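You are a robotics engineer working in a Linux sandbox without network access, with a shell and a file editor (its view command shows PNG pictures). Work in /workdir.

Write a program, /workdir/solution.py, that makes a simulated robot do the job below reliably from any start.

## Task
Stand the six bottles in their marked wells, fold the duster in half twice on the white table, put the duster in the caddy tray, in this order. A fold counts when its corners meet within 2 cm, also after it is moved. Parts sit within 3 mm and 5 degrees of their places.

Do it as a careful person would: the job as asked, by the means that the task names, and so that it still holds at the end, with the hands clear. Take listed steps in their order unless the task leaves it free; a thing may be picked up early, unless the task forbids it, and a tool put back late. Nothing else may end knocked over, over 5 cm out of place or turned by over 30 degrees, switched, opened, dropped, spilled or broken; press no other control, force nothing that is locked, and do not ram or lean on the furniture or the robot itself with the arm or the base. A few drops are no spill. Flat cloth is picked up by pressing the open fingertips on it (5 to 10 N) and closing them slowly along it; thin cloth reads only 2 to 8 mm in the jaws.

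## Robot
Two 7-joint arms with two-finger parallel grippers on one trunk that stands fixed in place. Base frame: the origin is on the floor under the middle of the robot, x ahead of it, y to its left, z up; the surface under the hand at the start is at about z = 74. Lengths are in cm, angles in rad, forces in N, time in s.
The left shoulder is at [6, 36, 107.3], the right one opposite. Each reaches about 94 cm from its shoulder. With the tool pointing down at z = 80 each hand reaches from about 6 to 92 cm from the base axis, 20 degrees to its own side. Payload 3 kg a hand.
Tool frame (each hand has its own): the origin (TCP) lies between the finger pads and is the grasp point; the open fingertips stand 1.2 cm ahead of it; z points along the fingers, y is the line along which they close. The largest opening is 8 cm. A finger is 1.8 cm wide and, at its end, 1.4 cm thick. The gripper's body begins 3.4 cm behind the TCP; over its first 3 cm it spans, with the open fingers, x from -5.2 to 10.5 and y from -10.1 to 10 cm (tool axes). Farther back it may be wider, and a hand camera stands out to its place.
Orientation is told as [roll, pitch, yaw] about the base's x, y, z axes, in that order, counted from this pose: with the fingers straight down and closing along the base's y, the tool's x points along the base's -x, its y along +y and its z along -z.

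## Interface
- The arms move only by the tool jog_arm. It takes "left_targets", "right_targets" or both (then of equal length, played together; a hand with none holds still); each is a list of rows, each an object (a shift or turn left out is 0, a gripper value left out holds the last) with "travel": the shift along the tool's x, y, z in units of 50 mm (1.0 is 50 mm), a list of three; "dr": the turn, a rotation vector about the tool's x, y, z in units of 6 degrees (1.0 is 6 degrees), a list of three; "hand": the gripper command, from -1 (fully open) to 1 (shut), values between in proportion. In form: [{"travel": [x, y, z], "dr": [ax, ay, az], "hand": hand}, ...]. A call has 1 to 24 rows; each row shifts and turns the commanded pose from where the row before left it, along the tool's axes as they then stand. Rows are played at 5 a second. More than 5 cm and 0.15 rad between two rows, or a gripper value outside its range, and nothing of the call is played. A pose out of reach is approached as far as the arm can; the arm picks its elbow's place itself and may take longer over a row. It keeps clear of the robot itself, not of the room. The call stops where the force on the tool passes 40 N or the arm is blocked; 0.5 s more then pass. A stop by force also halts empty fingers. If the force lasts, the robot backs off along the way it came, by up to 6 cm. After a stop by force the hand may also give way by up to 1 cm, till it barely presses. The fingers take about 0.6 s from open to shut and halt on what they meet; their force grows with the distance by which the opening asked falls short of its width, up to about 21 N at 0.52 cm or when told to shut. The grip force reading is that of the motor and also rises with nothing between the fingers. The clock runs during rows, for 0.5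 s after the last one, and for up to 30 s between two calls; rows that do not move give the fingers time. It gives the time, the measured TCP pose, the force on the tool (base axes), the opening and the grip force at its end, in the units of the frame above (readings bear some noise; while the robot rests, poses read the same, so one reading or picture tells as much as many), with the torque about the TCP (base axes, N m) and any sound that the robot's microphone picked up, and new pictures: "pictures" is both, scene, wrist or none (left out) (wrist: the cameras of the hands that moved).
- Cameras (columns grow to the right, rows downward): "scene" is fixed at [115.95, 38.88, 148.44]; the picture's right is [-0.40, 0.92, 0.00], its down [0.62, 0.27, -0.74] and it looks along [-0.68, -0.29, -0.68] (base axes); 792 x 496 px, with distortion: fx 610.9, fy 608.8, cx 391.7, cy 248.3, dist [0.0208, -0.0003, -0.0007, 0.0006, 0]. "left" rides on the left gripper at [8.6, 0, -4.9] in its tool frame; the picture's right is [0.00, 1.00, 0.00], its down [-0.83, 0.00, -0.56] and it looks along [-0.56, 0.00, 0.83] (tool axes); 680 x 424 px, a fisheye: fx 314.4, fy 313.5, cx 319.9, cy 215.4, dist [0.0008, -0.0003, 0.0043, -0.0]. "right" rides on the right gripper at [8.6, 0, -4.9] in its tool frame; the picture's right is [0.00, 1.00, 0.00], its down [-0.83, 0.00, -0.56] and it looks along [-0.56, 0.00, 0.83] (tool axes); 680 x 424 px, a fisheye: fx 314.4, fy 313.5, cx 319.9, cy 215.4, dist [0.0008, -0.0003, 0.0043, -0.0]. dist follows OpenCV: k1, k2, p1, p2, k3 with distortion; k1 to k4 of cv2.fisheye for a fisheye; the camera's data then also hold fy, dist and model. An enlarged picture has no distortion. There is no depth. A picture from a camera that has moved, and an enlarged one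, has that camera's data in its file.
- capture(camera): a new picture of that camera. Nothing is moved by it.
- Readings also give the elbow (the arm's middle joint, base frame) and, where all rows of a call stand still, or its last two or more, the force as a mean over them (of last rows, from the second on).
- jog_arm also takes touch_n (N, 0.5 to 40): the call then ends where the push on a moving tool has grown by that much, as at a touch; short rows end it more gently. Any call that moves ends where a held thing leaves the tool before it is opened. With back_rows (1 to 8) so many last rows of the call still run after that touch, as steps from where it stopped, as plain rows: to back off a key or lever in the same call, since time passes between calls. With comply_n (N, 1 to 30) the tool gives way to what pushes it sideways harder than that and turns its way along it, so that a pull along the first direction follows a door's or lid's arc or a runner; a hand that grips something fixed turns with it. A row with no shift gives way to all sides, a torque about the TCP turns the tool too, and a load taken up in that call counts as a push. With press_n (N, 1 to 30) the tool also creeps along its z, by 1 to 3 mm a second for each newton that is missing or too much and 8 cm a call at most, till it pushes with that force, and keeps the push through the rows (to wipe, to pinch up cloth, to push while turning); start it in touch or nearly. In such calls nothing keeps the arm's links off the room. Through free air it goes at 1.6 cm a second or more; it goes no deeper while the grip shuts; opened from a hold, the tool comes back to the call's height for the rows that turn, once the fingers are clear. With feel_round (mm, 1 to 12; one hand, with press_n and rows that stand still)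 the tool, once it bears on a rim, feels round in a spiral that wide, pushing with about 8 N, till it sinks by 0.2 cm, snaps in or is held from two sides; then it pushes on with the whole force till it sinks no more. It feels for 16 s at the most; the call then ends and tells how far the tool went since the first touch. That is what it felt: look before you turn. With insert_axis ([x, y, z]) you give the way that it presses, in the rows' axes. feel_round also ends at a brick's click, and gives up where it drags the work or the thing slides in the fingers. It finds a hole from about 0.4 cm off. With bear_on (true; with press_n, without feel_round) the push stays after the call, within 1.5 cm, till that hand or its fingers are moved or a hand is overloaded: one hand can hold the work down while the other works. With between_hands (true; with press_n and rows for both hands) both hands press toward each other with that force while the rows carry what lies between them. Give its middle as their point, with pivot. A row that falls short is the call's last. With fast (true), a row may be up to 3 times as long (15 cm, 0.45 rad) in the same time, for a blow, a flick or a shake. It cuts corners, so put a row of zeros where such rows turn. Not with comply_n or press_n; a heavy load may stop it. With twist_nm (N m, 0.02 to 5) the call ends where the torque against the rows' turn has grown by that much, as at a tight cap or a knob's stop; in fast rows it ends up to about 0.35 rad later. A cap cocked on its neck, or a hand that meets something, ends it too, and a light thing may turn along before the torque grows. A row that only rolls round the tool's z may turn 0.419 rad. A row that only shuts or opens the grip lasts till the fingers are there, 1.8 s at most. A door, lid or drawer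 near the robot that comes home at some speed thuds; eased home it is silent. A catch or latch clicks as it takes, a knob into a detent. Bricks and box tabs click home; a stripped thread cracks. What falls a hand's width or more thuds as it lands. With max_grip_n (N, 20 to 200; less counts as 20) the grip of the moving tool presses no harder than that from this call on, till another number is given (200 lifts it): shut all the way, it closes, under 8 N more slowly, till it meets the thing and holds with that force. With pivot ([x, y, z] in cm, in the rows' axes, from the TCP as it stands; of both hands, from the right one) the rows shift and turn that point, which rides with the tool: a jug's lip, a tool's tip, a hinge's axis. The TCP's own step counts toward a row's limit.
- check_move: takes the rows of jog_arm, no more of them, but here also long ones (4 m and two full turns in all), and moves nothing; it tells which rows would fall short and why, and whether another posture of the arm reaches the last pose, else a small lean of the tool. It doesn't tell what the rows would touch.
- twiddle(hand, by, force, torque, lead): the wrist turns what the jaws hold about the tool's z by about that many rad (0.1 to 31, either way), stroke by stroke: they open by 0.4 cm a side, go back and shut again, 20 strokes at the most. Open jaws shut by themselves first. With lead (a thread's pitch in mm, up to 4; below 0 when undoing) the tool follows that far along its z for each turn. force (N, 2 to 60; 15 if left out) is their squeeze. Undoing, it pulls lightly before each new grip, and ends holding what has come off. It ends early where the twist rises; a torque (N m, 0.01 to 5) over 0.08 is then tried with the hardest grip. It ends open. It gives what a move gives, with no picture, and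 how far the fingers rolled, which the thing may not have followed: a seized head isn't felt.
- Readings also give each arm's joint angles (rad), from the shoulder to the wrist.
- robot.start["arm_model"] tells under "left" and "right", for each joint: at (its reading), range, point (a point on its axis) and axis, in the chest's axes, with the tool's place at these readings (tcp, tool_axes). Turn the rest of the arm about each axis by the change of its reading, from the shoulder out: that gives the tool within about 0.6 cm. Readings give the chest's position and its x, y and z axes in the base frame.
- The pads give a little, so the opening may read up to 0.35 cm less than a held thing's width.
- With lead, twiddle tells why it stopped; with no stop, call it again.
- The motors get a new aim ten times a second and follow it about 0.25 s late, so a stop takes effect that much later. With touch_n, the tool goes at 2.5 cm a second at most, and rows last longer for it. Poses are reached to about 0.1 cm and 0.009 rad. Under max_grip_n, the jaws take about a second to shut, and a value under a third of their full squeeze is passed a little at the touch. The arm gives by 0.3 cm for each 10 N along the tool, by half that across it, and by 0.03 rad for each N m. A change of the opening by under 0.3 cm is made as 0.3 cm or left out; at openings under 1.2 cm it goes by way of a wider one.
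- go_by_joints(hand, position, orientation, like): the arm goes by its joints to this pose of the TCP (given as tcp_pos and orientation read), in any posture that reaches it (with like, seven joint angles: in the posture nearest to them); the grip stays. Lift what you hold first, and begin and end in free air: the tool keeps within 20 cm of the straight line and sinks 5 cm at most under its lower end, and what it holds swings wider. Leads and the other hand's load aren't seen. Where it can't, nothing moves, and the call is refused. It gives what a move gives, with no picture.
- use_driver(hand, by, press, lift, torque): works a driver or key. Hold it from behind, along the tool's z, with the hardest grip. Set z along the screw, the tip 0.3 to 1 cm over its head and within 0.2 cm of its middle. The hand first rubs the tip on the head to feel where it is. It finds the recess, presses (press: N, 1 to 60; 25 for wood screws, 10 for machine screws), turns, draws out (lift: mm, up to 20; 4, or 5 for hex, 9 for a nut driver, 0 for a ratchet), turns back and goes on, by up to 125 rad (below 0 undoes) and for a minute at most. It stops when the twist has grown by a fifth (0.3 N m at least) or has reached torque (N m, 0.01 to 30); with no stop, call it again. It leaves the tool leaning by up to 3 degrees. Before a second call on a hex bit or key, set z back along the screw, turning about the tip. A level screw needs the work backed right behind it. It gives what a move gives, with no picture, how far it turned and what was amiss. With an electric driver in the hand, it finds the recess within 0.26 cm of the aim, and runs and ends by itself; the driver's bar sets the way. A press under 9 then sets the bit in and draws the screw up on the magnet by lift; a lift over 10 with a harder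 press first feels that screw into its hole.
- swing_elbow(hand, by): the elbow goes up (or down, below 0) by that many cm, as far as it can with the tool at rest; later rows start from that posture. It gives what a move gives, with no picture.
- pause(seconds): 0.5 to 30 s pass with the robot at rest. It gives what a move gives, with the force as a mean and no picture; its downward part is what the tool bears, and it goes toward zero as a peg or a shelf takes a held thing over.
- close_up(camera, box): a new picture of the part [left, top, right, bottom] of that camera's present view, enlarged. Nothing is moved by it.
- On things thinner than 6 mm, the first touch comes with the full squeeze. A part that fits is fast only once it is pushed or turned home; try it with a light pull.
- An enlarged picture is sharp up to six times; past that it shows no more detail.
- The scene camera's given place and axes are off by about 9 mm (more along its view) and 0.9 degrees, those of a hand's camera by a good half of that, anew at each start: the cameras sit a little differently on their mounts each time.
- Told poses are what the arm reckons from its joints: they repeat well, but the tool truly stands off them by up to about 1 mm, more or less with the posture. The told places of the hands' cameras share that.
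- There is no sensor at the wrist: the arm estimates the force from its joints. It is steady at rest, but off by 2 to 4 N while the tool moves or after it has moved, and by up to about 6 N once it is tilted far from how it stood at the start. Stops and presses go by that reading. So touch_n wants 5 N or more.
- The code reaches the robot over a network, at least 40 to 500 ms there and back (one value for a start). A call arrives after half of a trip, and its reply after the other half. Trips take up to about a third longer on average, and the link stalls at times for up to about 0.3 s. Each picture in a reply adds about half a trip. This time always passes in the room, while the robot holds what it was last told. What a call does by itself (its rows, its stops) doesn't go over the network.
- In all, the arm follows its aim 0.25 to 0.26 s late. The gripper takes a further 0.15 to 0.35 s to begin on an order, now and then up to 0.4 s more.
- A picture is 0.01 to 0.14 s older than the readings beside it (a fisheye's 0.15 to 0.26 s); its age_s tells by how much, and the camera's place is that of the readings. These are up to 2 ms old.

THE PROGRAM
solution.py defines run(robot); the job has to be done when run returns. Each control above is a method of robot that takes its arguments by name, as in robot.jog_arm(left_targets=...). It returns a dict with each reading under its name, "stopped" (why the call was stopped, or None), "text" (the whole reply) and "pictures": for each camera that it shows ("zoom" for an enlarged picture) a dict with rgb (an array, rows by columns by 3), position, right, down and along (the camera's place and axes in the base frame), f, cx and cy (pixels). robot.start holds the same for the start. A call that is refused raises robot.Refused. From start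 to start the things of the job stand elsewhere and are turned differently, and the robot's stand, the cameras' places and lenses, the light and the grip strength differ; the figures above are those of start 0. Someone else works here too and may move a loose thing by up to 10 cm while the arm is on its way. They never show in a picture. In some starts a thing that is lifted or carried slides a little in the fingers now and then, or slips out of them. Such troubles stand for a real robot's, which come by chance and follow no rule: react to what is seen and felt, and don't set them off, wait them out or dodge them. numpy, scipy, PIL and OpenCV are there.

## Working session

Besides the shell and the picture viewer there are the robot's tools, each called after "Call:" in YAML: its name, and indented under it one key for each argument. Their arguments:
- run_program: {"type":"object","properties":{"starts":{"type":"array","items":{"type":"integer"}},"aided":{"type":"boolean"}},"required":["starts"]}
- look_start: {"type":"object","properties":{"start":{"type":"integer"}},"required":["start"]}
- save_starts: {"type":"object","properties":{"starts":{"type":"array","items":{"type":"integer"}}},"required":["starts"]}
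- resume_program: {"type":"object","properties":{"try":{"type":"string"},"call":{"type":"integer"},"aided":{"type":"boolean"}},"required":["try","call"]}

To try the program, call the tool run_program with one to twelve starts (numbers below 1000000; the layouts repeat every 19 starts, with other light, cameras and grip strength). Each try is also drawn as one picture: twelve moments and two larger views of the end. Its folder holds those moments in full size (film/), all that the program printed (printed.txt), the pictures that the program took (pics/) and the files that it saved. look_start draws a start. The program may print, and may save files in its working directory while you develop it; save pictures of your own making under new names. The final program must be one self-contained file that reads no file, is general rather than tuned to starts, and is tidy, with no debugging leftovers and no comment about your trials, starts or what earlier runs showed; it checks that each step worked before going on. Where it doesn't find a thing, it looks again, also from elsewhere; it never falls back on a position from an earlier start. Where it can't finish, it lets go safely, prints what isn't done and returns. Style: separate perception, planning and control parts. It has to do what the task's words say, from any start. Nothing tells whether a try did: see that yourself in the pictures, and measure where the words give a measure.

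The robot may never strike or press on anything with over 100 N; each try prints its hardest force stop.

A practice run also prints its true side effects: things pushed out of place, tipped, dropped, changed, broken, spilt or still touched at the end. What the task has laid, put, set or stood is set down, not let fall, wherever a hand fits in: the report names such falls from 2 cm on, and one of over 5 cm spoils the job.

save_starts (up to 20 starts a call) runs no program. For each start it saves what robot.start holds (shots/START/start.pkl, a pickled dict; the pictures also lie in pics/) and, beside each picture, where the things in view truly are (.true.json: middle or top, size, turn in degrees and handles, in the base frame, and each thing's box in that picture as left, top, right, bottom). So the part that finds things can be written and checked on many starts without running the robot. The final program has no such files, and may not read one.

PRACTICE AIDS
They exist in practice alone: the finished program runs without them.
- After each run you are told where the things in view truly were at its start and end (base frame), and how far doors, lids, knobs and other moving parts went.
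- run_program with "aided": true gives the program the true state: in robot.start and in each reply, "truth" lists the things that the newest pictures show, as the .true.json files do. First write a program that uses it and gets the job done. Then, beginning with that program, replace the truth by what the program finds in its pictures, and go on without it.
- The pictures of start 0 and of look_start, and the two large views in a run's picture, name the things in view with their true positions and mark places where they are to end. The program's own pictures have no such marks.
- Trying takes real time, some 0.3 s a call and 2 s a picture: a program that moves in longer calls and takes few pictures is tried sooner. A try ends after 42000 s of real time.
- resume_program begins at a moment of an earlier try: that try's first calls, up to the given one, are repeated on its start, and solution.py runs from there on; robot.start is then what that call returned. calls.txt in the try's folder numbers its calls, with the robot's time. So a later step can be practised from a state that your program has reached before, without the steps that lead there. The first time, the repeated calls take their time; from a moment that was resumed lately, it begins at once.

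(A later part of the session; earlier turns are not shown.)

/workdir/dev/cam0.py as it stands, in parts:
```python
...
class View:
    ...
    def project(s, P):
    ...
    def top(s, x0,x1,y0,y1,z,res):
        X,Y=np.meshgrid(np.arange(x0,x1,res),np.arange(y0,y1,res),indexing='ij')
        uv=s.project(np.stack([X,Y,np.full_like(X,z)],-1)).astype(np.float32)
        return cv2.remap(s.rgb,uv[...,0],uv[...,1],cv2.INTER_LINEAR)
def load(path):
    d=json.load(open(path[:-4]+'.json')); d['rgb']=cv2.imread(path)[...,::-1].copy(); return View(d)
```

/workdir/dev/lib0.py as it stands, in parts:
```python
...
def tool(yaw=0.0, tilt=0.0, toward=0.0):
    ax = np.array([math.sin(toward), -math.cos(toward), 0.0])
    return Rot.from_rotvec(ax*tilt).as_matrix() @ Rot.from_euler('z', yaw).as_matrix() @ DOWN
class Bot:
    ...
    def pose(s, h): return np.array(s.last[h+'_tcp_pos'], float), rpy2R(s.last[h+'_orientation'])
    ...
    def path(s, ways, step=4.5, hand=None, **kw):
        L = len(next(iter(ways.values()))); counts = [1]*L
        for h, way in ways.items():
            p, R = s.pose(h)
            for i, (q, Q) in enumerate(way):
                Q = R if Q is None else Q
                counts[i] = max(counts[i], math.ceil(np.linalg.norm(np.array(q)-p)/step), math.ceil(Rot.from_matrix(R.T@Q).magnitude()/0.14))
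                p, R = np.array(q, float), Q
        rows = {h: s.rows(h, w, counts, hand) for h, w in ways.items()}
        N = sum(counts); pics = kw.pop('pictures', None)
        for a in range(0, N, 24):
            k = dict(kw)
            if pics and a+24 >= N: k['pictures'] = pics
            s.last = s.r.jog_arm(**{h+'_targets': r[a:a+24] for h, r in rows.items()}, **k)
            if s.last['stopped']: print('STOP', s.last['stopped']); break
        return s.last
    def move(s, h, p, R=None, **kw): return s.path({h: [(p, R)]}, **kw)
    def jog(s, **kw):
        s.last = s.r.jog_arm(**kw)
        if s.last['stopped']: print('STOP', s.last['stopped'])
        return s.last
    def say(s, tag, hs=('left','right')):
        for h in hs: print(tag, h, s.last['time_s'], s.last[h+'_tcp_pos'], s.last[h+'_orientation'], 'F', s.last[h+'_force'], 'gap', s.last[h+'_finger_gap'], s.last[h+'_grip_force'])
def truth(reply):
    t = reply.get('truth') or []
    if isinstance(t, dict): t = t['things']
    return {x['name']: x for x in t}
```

Call:
run_program:
  starts: [0]
  aided: true

```text
start 0: the program ran to its end; ended at 27 s after 10 calls; force stops 0; side effects: none; picture: runs/004_start0/film.png
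truly, at the start (base frame, cm): wood oil bottle middle [63.5, 20.4, 78.3], turned 177.0 degrees; door cleaner bottle middle [69.1, 19.8, 78.3], turned -100.0 degrees; navy paint bottle middle [30.7, 20.5, 77.8], turned 26.0 degrees; grey paint bottle middle [79.6, 19.3, 77.8], turned -15.0 degrees; cherry stain bottle middle [54.0, 21.7, 78.0], turned 157.0 degrees; wood glue bottle middle [48.1, 24.3, 78.3], turned 165.0 degrees; duster middle [71.2, -0.4, 74.1], its own corners [[87.3, 12.7, 74.1], [58.2, 15.8, 74.2], [54.8, -13.7, 74.1], [84.4, -16.8, 74.2]], 100% lying open; white table top [84.0, -6.0, 74.0], turned -180.0 degrees; caddy tray top [39.5, 0.9, 74.6], turned -180.0 degrees; leaflet middle [51.8, -27.9, 87.3], turned 176.0 degrees; care caddy middle [39.5, 3.3, 75.5], turned -180.0 degrees
truly, at the end (base frame, cm): wood oil bottle middle [63.5, 20.4, 78.3], turned 177.0 degrees; door cleaner bottle middle [69.1, 19.8, 78.3], turned -100.0 degrees; navy paint bottle middle [30.7, 20.5, 77.8], turned 26.0 degrees; grey paint bottle middle [79.6, 19.3, 77.8], turned -15.0 degrees; cherry stain bottle middle [54.0, 21.7, 78.0], turned 157.0 degrees; wood glue bottle middle [48.1, 24.3, 78.3], turned 165.0 degrees; duster middle [71.2, -0.4, 74.1], its own corners [[87.3, 12.7, 74.1], [58.2, 15.8, 74.2], [54.8, -13.7, 74.1], [84.4, -16.8, 74.2]], 100% lying open; white table top [84.0, -6.0, 74.0], turned -180.0 degrees; caddy tray top [39.5, 0.9, 74.6], turned -180.0 degrees; care caddy middle [39.5, 3.3, 75.5], turned -180.0 degrees; leaflet middle [51.8, -27.9, 87.3], turned 176.0 degrees
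look left 1.8 [44.04, 13.63, 95.13] [0.002, 0.0, 0.002] F [1.6, -0.2, 0.6] gap 8.0 0.1
look left 4.9 [39.54, 13.14, 92.12] [0.0, 0.0, -1.576] F [1.1, -0.1, 0.7] gap 8.0 0.0
look left 6.3 [39.53, 9.38, 92.43] [0.002, 0.351, -1.564] F [-0.7, 0.1, 0.9] gap 8.0 0.1
look left 9.4 [40.06, 13.68, 99.12] [-0.01, 0.001, 0.003] F [-0.5, -0.4, -1.6] gap 8.0 0.2
look left 12.6 [39.59, 14.3, 92.14] [0.0, -0.005, 1.573] F [0.8, -1.0, 1.8] gap 8.0 0.0
look left 15.1 [38.18, 14.1, 93.77] [0.0, -0.005, 2.41] F [0.7, -0.7, -0.3] gap 8.0 0.0
```

```bash
cd /workdir/dev && ls ../runs/004_start0/pics/*.png; cat > cal0.py <<'EOF'
from cam0 import *
from lib0 import *
import glob,re
from scipy.optimize import least_squares
run='../runs/004_start0/'
fs=sorted(glob.glob(run+'pics/*left.png'))[1:]
obs=[]
for f in fs:
    v=load(f); im=v.top(24,55,10.5,17,77,0.02)
    g=cv2.GaussianBlur(im[...,0].astype(np.float32),(0,0),2)
    bg=np.percentile(g[150:-150,60:-60],85)
    m=((g<bg*0.8)&(g>5)).astype(np.uint8)
    cs,_=cv2.findContours(m,cv2.RETR_LIST,cv2.CHAIN_APPROX_NONE)
    for c in cs:
        a=cv2.contourArea(c)*4e-4
        if 2<a<16:
            (u,w),(d1,d2),_=cv2.fitEllipse(c)
            if d2/d1<1.08:
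                P=np.array([24+w*.02,10.5+u*.02,77]); k=int(np.argmin(abs(np.array([50,45.4,41,36.8,32.8,28.8])-P[0])))
                obs.append((v,k,v.project(P),(d1+d2)*.01))
print(len(obs))
def res(x):
    out=[]
    for v,k,uv,d in obs:
        ray=v.ray(uv); R=v.R@Rot.from_rotvec(x[3:6]).as_matrix(); ray=R@v.R.T@ray; p=v.p+v.R@x[:3]
        P=p+ray*(x[6]-p[2])/ray[2]
        out+=list((P[:2]-x[7+2*k:9+2*k])/0.03)
    out+=list(x[:3]/0.4)+list(x[3:6]/0.007)+[(x[6]-77)/ZS]
    return out
for ZS in (0.01,10):
    x0=np.r_[np.zeros(6),77,np.array([[a,13.7] for a in [50,45.4,41,36.8,32.8,28.8]]).ravel()]
    r=least_squares(res,x0); print(np.round(r.x,3), np.std(r.fun[:-7])*.03)
    C=np.linalg.inv(r.jac.T@r.jac); print(np.round(np.sqrt(np.diag(C))[:9],3))
print(np.round(r.fun[:-7]*.03,2).reshape(-1,2).T)
print([ (k,round(d,2)) for v,k,uv,d in obs])
EOF
python3 cal0.py
```

```text
../runs/004_start0/pics/000_left.png
../runs/004_start0/pics/000_right.png
../runs/004_start0/pics/000_scene.png
../runs/004_start0/pics/001_left.png
../runs/004_start0/pics/002_left.png
../runs/004_start0/pics/003_left.png
../runs/004_start0/pics/005_left.png
../runs/004_start0/pics/006_left.png
../runs/004_start0/pics/008_left.png
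../runs/004_start0/pics/011_right.png
../runs/004_start0/pics/012_zoom.png
25
[-4.3300e-01  6.5000e-02 -6.4300e-01  9.0000e-03  1.0000e-03  2.2000e-02
  7.7024e+01  4.9839e+01  1.3563e+01  4.5186e+01  1.3665e+01  4.0692e+01
  1.3790e+01  3.6492e+01  1.3839e+01  3.2357e+01  1.3895e+01  2.8314e+01
  1.4009e+01] 0.08172027584050699
[0.065 0.054 0.091 0.002 0.003 0.003 0.01  0.042 0.037]
[-3.8000e-01  3.7900e-01 -5.8500e-01  1.2000e-02  2.0000e-03  1.2000e-02
  7.7915e+01  4.9567e+01  1.3617e+01  4.5006e+01  1.3684e+01  4.0673e+01
  1.3730e+01  3.6613e+01  1.3758e+01  3.2614e+01  1.3768e+01  2.8745e+01
  1.3826e+01] 0.0536713925852303
[0.064 0.057 0.091 0.002 0.003 0.003 0.061 0.045 0.038]
[[ 0.   -0.03  0.02 -0.03  0.09  0.04  0.04  0.05  0.03  0.04  0.01  0.01
   0.02 -0.05 -0.02 -0.04 -0.05  0.1   0.08  0.03 -0.04 -0.04 -0.08 -0.09
  -0.09]
 [ 0.    0.02  0.03  0.05 -0.06  0.02  0.05  0.04 -0.03 -0.02 -0.    0.03
   0.02  0.02 -0.05 -0.1  -0.13 -0.03 -0.04 -0.11  0.04  0.04  0.05  0.08
   0.05]]
[(0, 3.9), (1, 3.41), (2, 3.13), (3, 2.83), (1, 3.6), (3, 2.83), (4, 2.62), (5, 2.33), (1, 3.45), (2, 3.13), (3, 2.83), (4, 2.59), (5, 2.31), (1, 3.47), (2, 3.12), (3, 2.82), (4, 2.59), (3, 2.84), (4, 2.61), (5, 2.32), (1, 3.49), (2, 3.15), (3, 2.85), (4, 2.64), (5, 2.36)]
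```

```bash
cd /workdir; cp $(ls runs/004_start0/pics/*zoom.png) tmp/a.png
```

```text
(no output)
```

View /workdir/tmp/a.png

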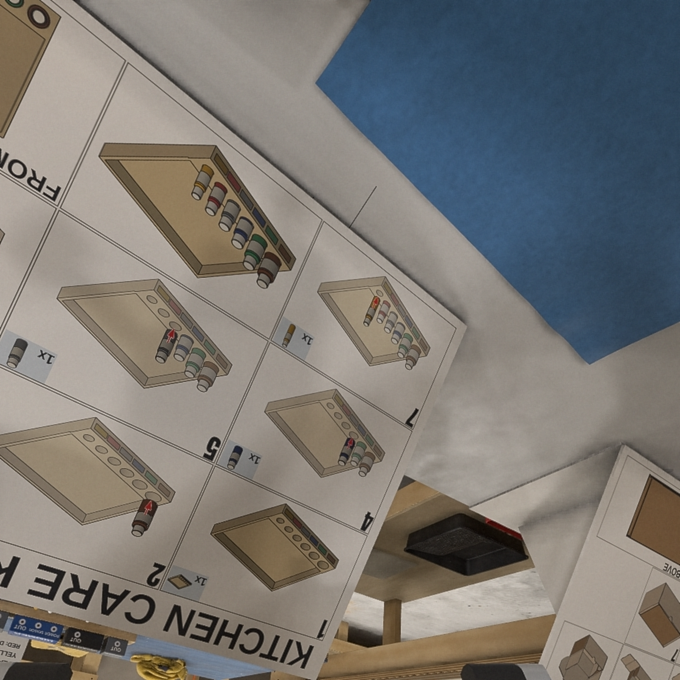

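```bash
cd /workdir/dev && cat > e2.py <<'EOF'
def run(robot):
    b = Bot(robot); T = truth(robot.start)
    cx,cy,_=T['care caddy']['centre']; wy=cy+10.4
    def look(eye, yaw, tilt=0, toward=0):
        R=tool(yaw,tilt,toward); p=np.array(eye)-R@np.array([8.6,0,-4.9])
        b.move('left',p,R); b.say('mv  ',['left']); b.jog(left_targets=[{}]*3,pictures='wrist'); b.say('look',['left'])
    look([cx-4,wy,100],0)
    look([cx,wy+8,97],-math.pi/2)
    look([cx,wy+2,100],-math.pi/2,-0.35,-math.pi/2)
    look([cx-8,wy,104],0)
    look([cx,wy-8,97],math.pi/2)
    look([cx,wy-8,99],math.pi/2,0.3,math.pi/2)
EOF
cat lib0.py e2.py > ../solution.py
```

```text
(no output)
```

Call:
run_program:
  starts: [0]
  aided: true

```text
start 0: the program ran to its end; ended at 22 s after 12 calls; force stops 0; side effects: none; picture: runs/005_start0/film.png
truly, at the start (base frame, cm): wood oil bottle middle [63.5, 20.4, 78.3], turned 177.0 degrees; door cleaner bottle middle [69.1, 19.8, 78.3], turned -100.0 degrees; navy paint bottle middle [30.7, 20.5, 77.8], turned 26.0 degrees; grey paint bottle middle [79.6, 19.3, 77.8], turned -15.0 degrees; cherry stain bottle middle [54.0, 21.7, 78.0], turned 157.0 degrees; wood glue bottle middle [48.1, 24.3, 78.3], turned 165.0 degrees; duster middle [71.2, -0.4, 74.1], its own corners [[87.3, 12.7, 74.1], [58.2, 15.8, 74.2], [54.8, -13.7, 74.1], [84.4, -16.8, 74.2]], 100% lying open; white table top [84.0, -6.0, 74.0], turned -180.0 degrees; caddy tray top [39.5, 0.9, 74.6], turned -180.0 degrees; leaflet middle [51.8, -27.9, 87.3], turned 176.0 degrees; care caddy middle [39.5, 3.3, 75.5], turned -180.0 degrees
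truly, at the end (base frame, cm): wood oil bottle middle [63.5, 20.4, 78.3], turned 177.0 degrees; door cleaner bottle middle [69.1, 19.8, 78.3], turned -100.0 degrees; navy paint bottle middle [30.7, 20.5, 77.8], turned 26.0 degrees; grey paint bottle middle [79.6, 19.3, 77.8], turned -15.0 degrees; cherry stain bottle middle [54.0, 21.7, 78.0], turned 157.0 degrees; wood glue bottle middle [48.1, 24.3, 78.3], turned 165.0 degrees; duster middle [71.2, -0.4, 74.1], its own corners [[87.3, 12.7, 74.1], [58.2, 15.8, 74.2], [54.8, -13.7, 74.1], [84.4, -16.8, 74.2]], 100% lying open; white table top [84.0, -6.0, 74.0], turned -180.0 degrees; caddy tray top [39.5, 0.9, 74.6], turned -180.0 degrees; care caddy middle [39.5, 3.3, 75.5], turned -180.0 degrees; leaflet middle [51.8, -27.9, 87.3], turned 176.0 degrees
mv   left 1.8 [44.04, 13.63, 95.13] [0.002, 0.0, 0.002] F [1.6, -0.2, 0.6] gap 8.0 0.1
look left 3.0 [44.06, 13.71, 95.17] [0.0, 0.0, 0.002] F [1.4, -0.6, -0.1] gap 8.0 0.0
mv   left 6.2 [39.58, 13.05, 91.98] [0.0, 0.002, -1.574] F [1.1, -1.5, 1.0] gap 8.0 0.0
look left 7.5 [39.55, 13.07, 91.98] [0.0, 0.0, -1.576] F [1.3, -0.9, 1.4] gap 8.0 0.1
mv   left 8.9 [39.58, 9.32, 92.5] [-0.002, 0.353, -1.569] F [-0.4, 0.3, 0.0] gap 8.0 0.1
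look left 10.2 [39.55, 9.35, 92.5] [-0.002, 0.351, -1.569] F [0.0, 0.3, 0.6] gap 8.0 0.0
mv   left 13.3 [40.09, 13.76, 99.11] [-0.007, 0.0, 0.003] F [1.8, -2.4, 0.2] gap 8.0 0.0
look left 14.6 [40.07, 13.75, 99.11] [-0.005, 0.0, 0.0] F [1.6, -1.9, -0.3] gap 8.0 0.0
mv   left 17.8 [39.47, 14.23, 92.13] [0.0, 0.0, 1.578] F [1.1, -1.1, 1.7] gap 8.0 0.0
look left 19.0 [39.47, 14.23, 92.15] [0.0, 0.0, 1.573] F [1.1, -1.1, 1.7] gap 8.0 0.1
mv   left 20.4 [39.5, 15.38, 96.78] [0.002, -0.305, 1.569] F [-0.4, -0.4, -0.3] gap 8.0 0.1
look left 21.6 [39.51, 15.34, 96.79] [0.0, -0.305, 1.569] F [-0.6, -0.7, -0.3] gap 8.0 0.0
```

```bash
cd /workdir/dev && sed -i 's/004_start0/005_start0/; s/np.round(r.x,3)/np.round(r.x,3).tolist()/' cal0.py && python3 cal0.py
```

```text
25
[-0.341, -0.626, 0.063, -0.01, 0.003, -0.003, 77.001, 49.629, 13.797, 45.009, 13.793, 40.692, 13.798, 36.597, 13.788, 32.589, 13.771, 28.702, 13.76] 0.014607230118926581
[0.061 0.055 0.052 0.002 0.002 0.002 0.01  0.037 0.035]
[-0.337, -0.615, 0.066, -0.01, 0.003, -0.004, 77.028, 49.62, 13.797, 45.004, 13.793, 40.692, 13.796, 36.601, 13.785, 32.597, 13.768, 28.715, 13.756] 0.01457888494840992
[0.061 0.061 0.053 0.002 0.002 0.002 0.063 0.042 0.035]
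[[ 0.   -0.03 -0.01 -0.01  0.02  0.01  0.01  0.01  0.01  0.    0.    0.
  -0.    0.02 -0.03 -0.03 -0.03  0.02  0.02  0.01 -0.03  0.04  0.01 -0.
  -0.01]
 [ 0.    0.02  0.01  0.01 -0.03  0.02  0.01  0.    0.   -0.01 -0.01 -0.01
  -0.02  0.   -0.01 -0.02 -0.01  0.    0.01  0.01  0.01  0.01  0.01  0.01
   0.01]]
[(0, 3.88), (1, 3.41), (2, 3.12), (3, 2.82), (1, 3.63), (3, 2.84), (4, 2.62), (5, 2.33), (1, 3.44), (2, 3.12), (3, 2.83), (4, 2.59), (5, 2.31), (1, 3.47), (2, 3.11), (3, 2.82), (4, 2.58), (3, 2.84), (4, 2.62), (5, 2.33), (1, 3.7), (2, 3.33), (3, 2.88), (4, 2.62), (5, 2.35)]
```

```bash
cd /workdir/dev && cat > e3.py <<'EOF'
WELL={'wood oil bottle':10.12,'door cleaner bottle':5.5,'navy paint bottle':1.19,'grey paint bottle':-2.9,'cherry stain bottle':-6.9,'wood glue bottle':-10.8}
def hv(gap): return 1-gap/4
def run(robot):
    b = Bot(robot); T = truth(robot.start)
    cx,cy,_=T['care caddy']['centre']; wy=cy+10.48
    for n,dx in WELL.items():
        x,y,_=T[n]['centre']; top=T[n]['foot_top_z'][1]; g=top-0.9
        R=tool(0)
        b.path({'left':[([x,y,92],R),([x,y,g+3],R)]},hand=hv(5))
        b.jog(left_targets=[{}]*2)
        b.move('left',[x,y,g],R,step=1.5)
        b.jog(left_targets=[{'hand':1}]); b.say(n+' grip',['left'])
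        b.path({'left':[([x,y,g+10],R),([cx+dx,wy,g+10],R),([cx+dx,wy,g+4],R)]})
        b.jog(left_targets=[{}]*2)
        b.move('left',[cx+dx,wy,g+3.6],R)
        b.jog(left_targets=[{}]*2,pictures='wrist' if dx>5 else 'none'); b.say('over',['left'])
        b.move('left',[cx+dx,wy,g-0.3],R,step=0.4,touch_n=6); b.say('down',['left'])
        b.jog(left_targets=[{'hand':hv(5)}])
        b.move('left',[cx+dx,wy,92],R)
    b.move('left',[62,10,104],tool(0),hand=-1)
    b.jog(left_targets=[{}]*2,pictures='both')
EOF
cat lib0.py e3.py > ../solution.py
```

```text
(no output)
```

Call:
run_program:
  starts: [0]
  aided: true

```text
start 0: the program ran to its end; ended at 109 s after 68 calls; force stops 0; side effects: none; picture: runs/006_start0/film.png
truly, at the start (base frame, cm): wood oil bottle middle [63.5, 20.4, 78.3], turned 177.0 degrees; door cleaner bottle middle [69.1, 19.8, 78.3], turned -100.0 degrees; navy paint bottle middle [30.7, 20.5, 77.8], turned 26.0 degrees; grey paint bottle middle [79.6, 19.3, 77.8], turned -15.0 degrees; cherry stain bottle middle [54.0, 21.7, 78.0], turned 157.0 degrees; wood glue bottle middle [48.1, 24.3, 78.3], turned 165.0 degrees; duster middle [71.2, -0.4, 74.1], its own corners [[87.3, 12.7, 74.1], [58.2, 15.8, 74.2], [54.8, -13.7, 74.1], [84.4, -16.8, 74.2]], 100% lying open; white table top [84.0, -6.0, 74.0], turned -180.0 degrees; caddy tray top [39.5, 0.9, 74.6], turned -180.0 degrees; leaflet middle [51.8, -27.9, 87.3], turned 176.0 degrees; care caddy middle [39.5, 3.3, 75.5], turned -180.0 degrees
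truly, at the end (base frame, cm): wood oil bottle middle [49.6, 13.7, 78.9], turned 177.0 degrees; door cleaner bottle middle [45.0, 13.8, 78.9], turned -100.0 degrees; navy paint bottle middle [40.7, 13.8, 78.4], turned 26.0 degrees; grey paint bottle middle [36.6, 13.7, 78.4], turned -15.0 degrees; cherry stain bottle middle [32.6, 13.9, 78.6], turned 156.0 degrees; wood glue bottle middle [28.8, 13.9, 78.9], turned 165.0 degrees; duster middle [71.2, -0.4, 74.1], its own corners [[87.3, 12.7, 74.1], [58.2, 15.8, 74.2], [54.8, -13.7, 74.1], [84.4, -16.8, 74.2]], 100% lying open; white table top [84.0, -6.0, 74.0], turned -180.0 degrees; caddy tray top [39.5, 0.9, 74.6], turned -180.0 degrees; leaflet middle [51.8, -27.9, 87.3], turned 176.0 degrees; care caddy middle [39.5, 3.3, 75.5], turned -180.0 degrees
truly, parts that move: brown mailer right inner wall turns from 90 (shut) to 0 (open) degrees: 0 at the start, 0 to 0 on the way, 0 at the end; brown mailer right wall top turns from 90 (shut) to 0 (open) degrees: 0 at the start, 0 to 0 on the way, 0 at the end; brown mailer right outer wall turns from 90 (shut) to 0 (open) degrees: -0 at the start, -0 to -0 on the way, -0 at the end; brown mailer right front ear turns from 90 (shut) to 0 (open) degrees: -0 at the start, -0 to -0 on the way, -0 at the end; brown mailer right back ear turns from 90 (shut) to 0 (open) degrees: 0 at the start, 0 to 0 on the way, 0 at the end
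 force on the tool changed by as much as was asked; the commanded pose now lies on the row's line, as far along as the tool got
down left 14.3 [49.74, 13.74, 82.27] [0.002, 0.0, 0.0] F [0.3, -0.7, 1.5] gap 3.39 20.8
door cleaner bottle grip left 22.9 [69.12, 19.79, 81.72] [0.0, 0.0, 0.0] F [1.3, -0.1, 2.2] gap 2.99 20.6
over left 28.8 [45.05, 13.78, 85.32] [0.0, 0.0, 0.0] F [-0.1, -1.5, -0.7] gap 2.99 21.1
STOP stopped in row 10 (left hand): the force on the tool changed by as much as was asked; the commanded pose now lies on the row's line, as far along as the tool got
down left 31.4 [45.08, 13.74, 82.31] [0.0, 0.0, 0.0] F [0.4, -1.3, 1.0] gap 2.99 20.5
navy paint bottle grip left 41.5 [30.64, 20.49, 80.68] [0.002, 0.0, 0.0] F [0.0, -1.4, 0.6] gap 2.75 20.4
over left 46.8 [40.77, 13.79, 84.38] [0.002, 0.0, 0.0] F [1.0, -0.8, -0.3] gap 2.75 21.7
STOP stopped in row 9 (left hand): the force on the tool changed by as much as was asked; the commanded pose now lies on the row's line, as far along as the tool got
down left 49.3 [40.65, 13.79, 81.25] [-0.005, -0.001, -0.001] F [1.6, -0.2, 0.7] gap 2.75 21.7
grey paint bottle grip left 59.0 [79.57, 19.31, 80.7] [0.0, 0.002, -0.002] F [0.1, -0.9, 0.8] gap 2.46 21.2
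over left 65.8 [36.62, 13.84, 84.33] [0.002, 0.002, -0.002] F [0.4, -0.8, 1.8] gap 2.46 20.6
STOP stopped in row 10 (left hand): the force on the tool changed by as much as was asked; the commanded pose now lies on the row's line, as far along as the tool got
down left 68.4 [36.63, 13.72, 81.3] [0.002, 0.002, -0.002] F [-0.8, -0.7, 6.1] gap 2.46 21.0
cherry stain bottle grip left 77.0 [54.01, 21.69, 81.2] [-0.003, 0.0, 0.003] F [1.3, -1.9, 0.9] gap 2.21 20.9
over left 82.8 [32.57, 13.7, 84.7] [0.002, 0.0, 0.006] F [0.7, -0.3, 1.9] gap 2.21 21.2
STOP stopped in row 10 (left hand): the force on the tool changed by as much as was asked; the commanded pose now lies on the row's line, as far along as the tool got
down left 85.5 [32.62, 13.83, 81.82] [0.002, 0.0, -0.004] F [0.5, -1.2, -0.4] gap 2.21 21.2
wood glue bottle grip left 94.2 [48.04, 24.28, 81.66] [0.0, 0.003, 0.004] F [1.1, 0.5, 0.4] gap 1.97 21.6
over left 99.8 [28.74, 13.8, 85.32] [-0.002, -0.002, -0.002] F [0.6, -0.6, 1.1] gap 1.97 21.0
STOP stopped in row 10 (left hand): the force on the tool changed by as much as was asked; the commanded pose now lies on the row's line, as far along as the tool got
down left 102.5 [28.79, 13.77, 82.25] [-0.002, -0.002, -0.002] F [1.5, -0.6, 1.6] gap 1.97 21.3
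```

```bash
cd /workdir/dev && cat >> lib0.py <<'EOF'
def hv(gap): return 1-gap/4
def dust(reply, tag=''):
    d=truth(reply).get('duster')
    if d: print(tag, 'corners', d.get('own_corners'), 'top', d.get('top_z'), 'open', d.get('lies_open'), {k:v for k,v in d.items() if k not in ('name','corners','own_corners','top_z','lies_open','box')})
SHOTS=[]
def snap(b, pt, half=70, tag=''):
    s=b.r.start['pictures']['scene'] if 'scene' in b.r.start.get('pictures',{}) else None
    q=np.array([s['right'],s['down'],s['along']])@(np.array(pt)-s['position']); u,v=q[:2]/q[2]*s['f']+[s['cx'],s['cy']]
    box=[max(0,int(u-half*1.3)),max(0,int(v-half)),min(791,int(u+half*1.3)),min(495,int(v+half))]
    z=b.r.close_up(camera='scene',box=box); dust(z,tag)
    im=cv2.resize(z['pictures']['zoom']['rgb'],(520,400),interpolation=cv2.INTER_AREA)[...,::-1].copy(); cv2.putText(im,tag,(5,20),0,0.7,(0,0,255),2); SHOTS.append(im)
    ims=SHOTS+[np.zeros_like(im)]*(-len(SHOTS)%3)
    cv2.imwrite('sheet.png',np.vstack([np.hstack(ims[i:i+3]) for i in range(0,len(ims),3)]))
EOF
cat > e4.py <<'EOF'
def run(robot):
    b = Bot(robot); T = truth(robot.start)
    dust(robot.start)
    P=np.array([80,10.0,0]); R=tool(0)
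    b.path({'left':[(P+[0,0,82],R),(P+[0,0,76.5],R)]},hand=hv(4))
    b.move('left',P+[0,0,74],R,step=0.3,touch_n=5); b.say('touch',['left'])
    b.jog(left_targets=[{}]*3,press_n=7); b.say('press',['left'])
    snap(b,P+[0,0,76],60,'pressed')
    b.jog(left_targets=[{'hand':hv(4-0.4*i)} for i in range(1,11)]+[{'hand':1}]*2,press_n=7); b.say('closed',['left'])
    snap(b,P+[0,0,76],60,'closed')
    b.move('left',P+[-1,0,80],R,step=1); b.say('lift',['left'])
    snap(b,P+[0,0,76],90,'lift')
    b.move('left',P+[-8,0,86],R,step=1); b.say('lift',['left'])
    snap(b,P+[-8,-5,78],140,'lift2')
    b.move('left',P+[-16,0,77],R,step=1); b.say('down',['left'])
    snap(b,P+[-8,-5,78],140,'down')
    b.jog(left_targets=[{'hand':hv(4)}])
    b.move('left',P+[-16,0,95],R,step=2)
    snap(b,P+[-8,-5,78],140,'end')
EOF
cat lib0.py e4.py > ../solution.py
```

```text
(no output)
```

Call:
resume_program:
  try: "006_start0"
  call: 68
  aided: true

```text
start 0: the program ran to its end; ended at 133 s after 15 calls; force stops 0; side effects: none; picture: runs/007_start0/film.png
truly, at the start (base frame, cm): wood oil bottle middle [63.5, 20.4, 78.3], turned 177.0 degrees; door cleaner bottle middle [69.1, 19.8, 78.3], turned -100.0 degrees; navy paint bottle middle [30.7, 20.5, 77.8], turned 26.0 degrees; grey paint bottle middle [79.6, 19.3, 77.8], turned -15.0 degrees; cherry stain bottle middle [54.0, 21.7, 78.0], turned 157.0 degrees; wood glue bottle middle [48.1, 24.3, 78.3], turned 165.0 degrees; duster middle [71.2, -0.4, 74.1], its own corners [[87.3, 12.7, 74.1], [58.2, 15.8, 74.2], [54.8, -13.7, 74.1], [84.4, -16.8, 74.2]], 100% lying open; white table top [84.0, -6.0, 74.0], turned -180.0 degrees; caddy tray top [39.5, 0.9, 74.6], turned -180.0 degrees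; leaflet middle [51.8, -27.9, 87.3], turned 176.0 degrees; care caddy middle [39.5, 3.3, 75.5], turned -180.0 degrees
truly, at the end (base frame, cm): wood oil bottle middle [49.6, 13.7, 78.9], turned 177.0 degrees; door cleaner bottle middle [45.0, 13.8, 78.9], turned -100.0 degrees; navy paint bottle middle [40.7, 13.8, 78.4], turned 26.0 degrees; grey paint bottle middle [36.6, 13.7, 78.4], turned -15.0 degrees; cherry stain bottle middle [32.6, 13.9, 78.6], turned 156.0 degrees; wood glue bottle middle [28.8, 13.9, 78.9], turned 165.0 degrees; duster middle [66.8, 1.8, 74.6], its own corners [[71.3, 11.5, 75.7], [57.6, 16.6, 74.1], [56.7, -13.2, 74.1], [83.5, -4.9, 74.2]], 65% lying open; white table top [84.0, -6.0, 74.0], turned -180.0 degrees; caddy tray top [39.5, 0.9, 74.6], turned -180.0 degrees; leaflet middle [51.8, -27.9, 87.3], turned 176.0 degrees; care caddy middle [39.5, 3.3, 75.5], turned -180.0 degrees; brown mailer right inner wall middle [96.8, 11.2, 74.1], turned to 0.0 degrees (shut 90.0, open 0.0); paint sample block middle [95.7, -4.5, 74.9], turned -87.0 degrees; brown mailer right wall top middle [100.5, 11.2, 74.1], turned to 0.0 degrees (shut 90.0, open 0.0)
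truly, parts that move: brown mailer right inner wall turns from 90 (shut) to 0 (open) degrees: 0 at the start, 0 to 0 on the way, 0 at the end; brown mailer right wall top turns from 90 (shut) to 0 (open) degrees: 0 at the start, 0 to 0 on the way, 0 at the end; brown mailer right outer wall turns from 90 (shut) to 0 (open) degrees: -0 at the start, -0 to -0 on the way, -0 at the end; brown mailer right front ear turns from 90 (shut) to 0 (open) degrees: -0 at the start, -0 to -0 on the way, -0 at the end; brown mailer right back ear turns from 90 (shut) to 0 (open) degrees: 0 at the start, 0 to 0 on the way, 0 at the end
 corners [[87.3, 12.7, 74.1], [58.2, 15.8, 74.2], [54.8, -13.7, 74.1], [84.4, -16.8, 74.2]] top 74.4 open 1.0 {'centre': [71.2, -0.4, 74.1]}
STOP stopped in row 6 (left hand): the force on the tool changed by as much as was asked; the commanded pose now lies on the row's line, as far along as the tool got
touch left 113.0 [80.06, 9.87, 75.4] [0.002, -0.002, -0.002] F [-1.8, -1.8, 3.2] gap 3.97 0.1
press left 114.3 [80.09, 9.84, 75.39] [0.002, -0.002, -0.002] F [-2.3, -1.3, 6.3] gap 3.97 0.6
pressed corners [[87.4, 12.7, 74.1], [58.2, 15.8, 74.2], [54.8, -13.7, 74.1], [84.4, -16.8, 74.2]] top 74.4 open 1.0 {'centre': [71.2, -0.4, 74.1]}
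closed left 120.0 [80.08, 9.77, 75.39] [0.0, 0.0, -0.007] F [1.0, -1.6, 7.7] gap 0.19 21.3
closed corners [[85.5, 11.6, 77.8], [58.6, 16.3, 74.2], [55.8, -13.3, 74.1], [85.6, -15.1, 74.2]] top 77.8 open 0.96 {'centre': [71.7, 0.4, 74.2]}
lift left 122.0 [78.91, 10.12, 79.56] [-0.001, 0.002, 0.002] F [1.1, -0.6, -1.0] gap 0.19 20.9
lift corners [[85.2, 12.8, 79.7], [58.6, 16.4, 74.2], [55.9, -13.3, 74.1], [85.8, -14.0, 74.2]] top 80.0 open 0.91 {'centre': [71.3, 0.6, 74.8]}
lift left 124.9 [72.04, 10.03, 85.98] [-0.001, 0.002, 0.002] F [1.8, 0.0, -0.6] gap 0.19 20.9
lift2 corners [[78.2, 13.0, 86.1], [57.8, 16.6, 74.1], [56.7, -13.2, 74.1], [84.6, -6.0, 74.2]] top 86.4 open 0.72 {'centre': [68.8, 1.9, 76.8]}
down left 128.4 [63.92, 10.02, 76.97] [0.0, -0.007, 0.002] F [1.1, -0.8, -0.1] gap 0.19 21.1
down corners [[70.9, 10.8, 76.6], [57.7, 16.6, 74.2], [56.7, -13.2, 74.1], [83.4, -4.9, 74.2]] top 77.1 open 0.64 {'centre': [66.8, 1.9, 74.6]}
end corners [[71.3, 11.5, 75.7], [57.6, 16.6, 74.1], [56.7, -13.2, 74.1], [83.5, -4.9, 74.2]] top 77.4 open 0.65 {'centre': [66.8, 1.8, 74.6]}
```

```bash
cd /workdir; ls runs/007*; cp runs/007*/sheet.png tmp/a.png
```

```text
calls.txt
film
film.png
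pics
printed.txt
sheet.png
solution.py
```

View /workdir/tmp/a.png

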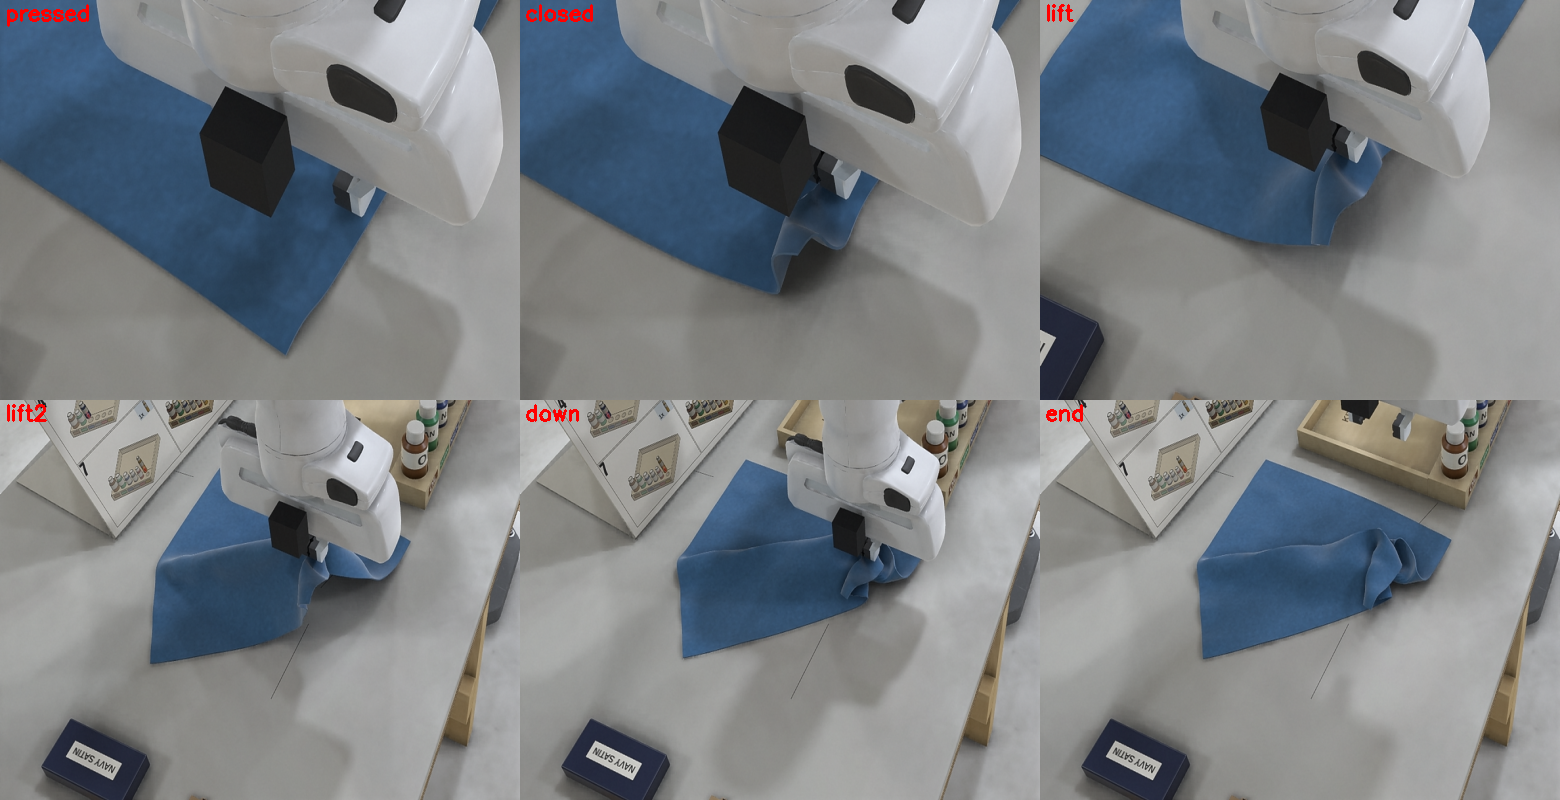

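```bash
cd /workdir/dev && cat >> lib0.py <<'EOF'
def unit(v): v=np.array(v,float); return v/np.linalg.norm(v)
def v3(p,z): return np.array([p[0],p[1],z],float)
def ang(v): return math.atan2(v[1],v[0])
def touch(b,h,z=73.5):
    p,R=b.pose(h); b.move(h,v3(p,z),R,step=0.3,touch_n=5); b.say('touch',[h])
def closing(b,h,w0,w1,n,shift):
    p,R=b.pose(h)
    return [{'hand':hv(w0+(w1-w0)*i/n),'travel':(R.T@np.array(shift)/n/5).tolist()} for i in range(1,n+1)]
def wrist(b,h,tag):
    r=b.r.capture(camera=h); dust(r,tag)
    im=cv2.resize(r['pictures'][h]['rgb'][:,60:610],(520,400),interpolation=cv2.INTER_AREA)[...,::-1].copy(); cv2.putText(im,tag,(5,20),0,0.7,(0,0,255),2); SHOTS.append(im)
    ims=SHOTS+[np.zeros_like(im)]*(-len(SHOTS)%3)
    cv2.imwrite('sheet.png',np.vstack([np.hstack(ims[i:i+3]) for i in range(0,len(ims),3)]))
EOF
sed -i "s/print('STOP', s.last\['stopped'\])/print('STOP', s.last['stopped'][:70])/g" lib0.py
cat > e4.py <<'EOF'
def run(robot):
    b = Bot(robot); T = truth(robot.start)
    A,B,C,D=[v3(c,0) for c in T['duster']['own_corners']]
    u=unit(A-B+D-C); v=unit(A-D+B-C); yaw=ang(u); W=3.5; tilt=0.4
    R=tool(yaw,tilt,yaw)
    side={'left':1,'right':-1}; far={'left':A,'right':D}; near={'left':B,'right':C}
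    # contact edge of the fingertips relative to the tcp
    tip=R@np.array([0.9,0,1.2]); print(tip)
    G={h: far[h]-u*1.0-v*side[h]*(W/2+0.8)-v3(tip,0) for h in side}
    b.path({h:[(v3(G[h],104)-u*6,R),(v3(G[h],76.6),R)] for h in side},hand=hv(W))
    for h in side:
        touch(b,h)
        b.jog(**{h+'_targets':[{}]*2},press_n=7); b.say('press',[h])
        b.jog(**{h+'_targets':closing(b,h,W,0,8,-v*side[h]*W/2)+[{'hand':1}]*2},press_n=7); b.say('closed',[h])
    snap(b,v3(A+D,152)/2,130,'closed')
    S={h:b.pose(h)[0] for h in side}
    L=28.0
    def arc(h,t): return S[h]-u*(L/2)*(1-math.cos(t))+np.array([0,0,1])*(11.5*math.sin(t)+0.8*t/math.pi)
    b.path({h:[(arc(h,t),R) for t in np.linspace(0,math.pi/2,10)[1:]] for h in side}); b.say('top')
    snap(b,v3(A+C,158)/2,140,'top')
    b.path({h:[(arc(h,t),R) for t in np.linspace(math.pi/2,math.pi,10)[1:]] for h in side}); b.say('end')
    snap(b,v3(B+C,152)/2+u*5,110,'down')
    b.jog(**{h+'_targets':closing(b,h,0,W,6,v*side[h]*W/2)+[{}]*2 for h in side})
    snap(b,v3(B+C,152)/2+u*5,110,'open')
    b.path({h:[(b.pose(h)[0]+[0,0,5],R)] for h in side},step=1.5)
    b.path({'left':[([60,22,100],tool(0))],'right':[([55,-15,108],tool(0))]})
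    snap(b,v3(B+C,152)/2+u*5,110,'end')
    b.move('left',[62,10,92],tool(0)); b.jog(left_targets=[{}]*2)
    wrist(b,'left','end')
EOF
cat lib0.py e4.py > ../solution.py
```

```text
(no output)
```

Call:
resume_program:
  try: "006_start0"
  call: 68
  aided: true

```text
start 0: the program ran to its end; ended at 140 s after 20 calls; force stops 1, the hardest at 69 N; side effects: none; picture: runs/008_start0/film.png
truly, at the start (base frame, cm): wood oil bottle middle [63.5, 20.4, 78.3], turned 177.0 degrees; door cleaner bottle middle [69.1, 19.8, 78.3], turned -100.0 degrees; navy paint bottle middle [30.7, 20.5, 77.8], turned 26.0 degrees; grey paint bottle middle [79.6, 19.3, 77.8], turned -15.0 degrees; cherry stain bottle middle [54.0, 21.7, 78.0], turned 157.0 degrees; wood glue bottle middle [48.1, 24.3, 78.3], turned 165.0 degrees; duster middle [71.2, -0.4, 74.1], its own corners [[87.3, 12.7, 74.1], [58.2, 15.8, 74.2], [54.8, -13.7, 74.1], [84.4, -16.8, 74.2]], 100% lying open; white table top [84.0, -6.0, 74.0], turned -180.0 degrees; caddy tray top [39.5, 0.9, 74.6], turned -180.0 degrees; leaflet middle [51.8, -27.9, 87.3], turned 176.0 degrees; care caddy middle [39.5, 3.3, 75.5], turned -180.0 degrees
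truly, at the end (base frame, cm): wood oil bottle middle [49.7, 13.7, 78.9], turned 177.0 degrees; door cleaner bottle middle [45.0, 13.8, 78.9], turned -100.0 degrees; navy paint bottle middle [40.7, 13.8, 78.4], turned 26.0 degrees; grey paint bottle middle [36.6, 13.7, 78.4], turned -15.0 degrees; cherry stain bottle middle [32.6, 13.9, 78.6], turned 156.0 degrees; wood glue bottle middle [28.8, 13.9, 78.9], turned 165.0 degrees; duster middle [61.4, 0.4, 74.4], its own corners [[61.1, 15.6, 74.3], [58.5, 14.9, 74.1], [56.0, -14.5, 74.1], [61.2, -12.4, 74.6]], 42% lying open; white table top [84.0, -6.0, 74.0], turned -180.0 degrees; caddy tray top [39.5, 0.9, 74.6], turned -180.0 degrees; leaflet middle [51.8, -27.9, 87.3], turned 176.0 degrees; care caddy middle [39.5, 3.3, 75.5], turned -180.0 degrees; brown mailer right inner wall middle [96.8, 11.2, 74.1], turned to 0.0 degrees (shut 90.0, open 0.0); paint sample block middle [95.7, -4.5, 74.9], turned -87.0 degrees; brown mailer right wall top middle [100.5, 11.2, 74.1], turned to 0.0 degrees (shut 90.0, open 0.0)
truly, parts that move: brown mailer right inner wall turns from 90 (shut) to 0 (open) degrees: 0 at the start, 0 to 0 on the way, 0 at the end; brown mailer right wall top turns from 90 (shut) to 0 (open) degrees: 0 at the start, 0 to 0 on the way, 0 at the end; brown mailer right outer wall turns from 90 (shut) to 0 (open) degrees: -0 at the start, -0 to -0 on the way, -0 at the end; brown mailer right back ear turns from 90 (shut) to 0 (open) degrees: 0 at the start, 0 to 0 on the way, 0 at the end; brown mailer right front ear turns from 90 (shut) to 0 (open) degrees: -0 at the start, -0 to -0 on the way, -0 at the end; brown mailer right lid wing turns from 90 (shut) to 0 (open) degrees: 0 at the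 start, 0 to 0 on the way, 0 at the end
[-0.35965231  0.03798713 -1.4557497 ]
STOP stopped in row 6 (left hand): the force on the tool changed by as much
touch left 114.3 [86.46, 9.99, 75.66] [0.0, -0.403, -0.11] F [-0.6, 0.6, 0.3] gap 3.47 0.0
press left 115.4 [86.65, 9.93, 75.63] [0.0, -0.405, -0.11] F [-2.9, 0.9, 7.5] gap 3.47 0.0
closed left 118.1 [86.53, 8.2, 75.62] [0.0, -0.4, -0.113] F [-1.1, 2.6, 6.7] gap 0.26 13.4
STOP stopped in row 6 (right hand): the force on the tool changed by as muc
touch right 119.9 [84.08, -14.19, 75.66] [0.003, -0.398, -0.108] F [0.4, -1.6, -1.0] gap 3.49 0.0
press right 121.0 [84.33, -14.19, 75.61] [0.005, -0.401, -0.109] F [-1.5, -1.5, 7.8] gap 3.49 0.1
closed right 123.7 [84.63, -12.46, 75.6] [0.004, -0.403, -0.106] F [-1.3, -4.1, 7.8] gap 0.5 4.0
closed corners [[87.2, 9.4, 74.1], [58.7, 15.0, 74.2], [56.3, -14.8, 74.1], [85.2, -13.8, 74.1]] top 75.5 open 0.94 {'centre': [72.0, -0.8, 74.1]}
top left 126.4 [72.53, 9.73, 87.43] [-0.002, -0.405, -0.108] F [0.8, 0.1, -0.9] gap 0.24 13.3
top right 126.4 [70.64, -11.05, 87.03] [-0.002, -0.396, -0.107] F [0.6, -0.3, 0.0] gap 0.21 21.5
top corners [[73.2, 10.1, 84.4], [58.5, 14.9, 74.2], [56.2, -14.7, 74.1], [70.4, -12.4, 84.8]] top 87.2 open 0.53 {'centre': [67.4, -0.4, 77.5]}
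STOP stopped in row 9 (left hand): the force on the tool passed its limit a
end left 129.3 [60.1, 11.13, 81.77] [0.007, -0.34, -0.099] F [0.7, 0.2, 1.4] gap 0.24 13.6
end right 129.3 [57.86, -9.59, 80.72] [0.0, -0.395, -0.105] F [-1.8, 0.1, -0.5] gap 0.21 21.3
down corners [[60.5, 11.4, 78.7], [58.5, 14.9, 74.2], [56.0, -14.5, 74.1], [57.8, -11.0, 78.7]] top 81.6 open 0.41 {'centre': [61.3, 0.3, 75.3]}
open corners [[61.1, 15.6, 74.3], [58.5, 14.9, 74.1], [56.0, -14.5, 74.1], [61.2, -12.4, 74.6]] top 76.0 open 0.42 {'centre': [61.4, 0.4, 74.4]}
end corners [[61.1, 15.6, 74.3], [58.5, 14.9, 74.1], [56.0, -14.5, 74.1], [61.2, -12.4, 74.6]] top 76.0 open 0.42 {'centre': [61.4, 0.4, 74.4]}
end corners [[61.1, 15.6, 74.3], [58.5, 14.9, 74.1], [56.0, -14.5, 74.1], [61.2, -12.4, 74.6]] top 76.0 open 0.42 {'centre': [61.4, 0.4, 74.4]}
```

```bash
cd /workdir; cp $(ls -d runs/* | tail -1)/sheet.png tmp/a.png
```

```text
(no output)
```

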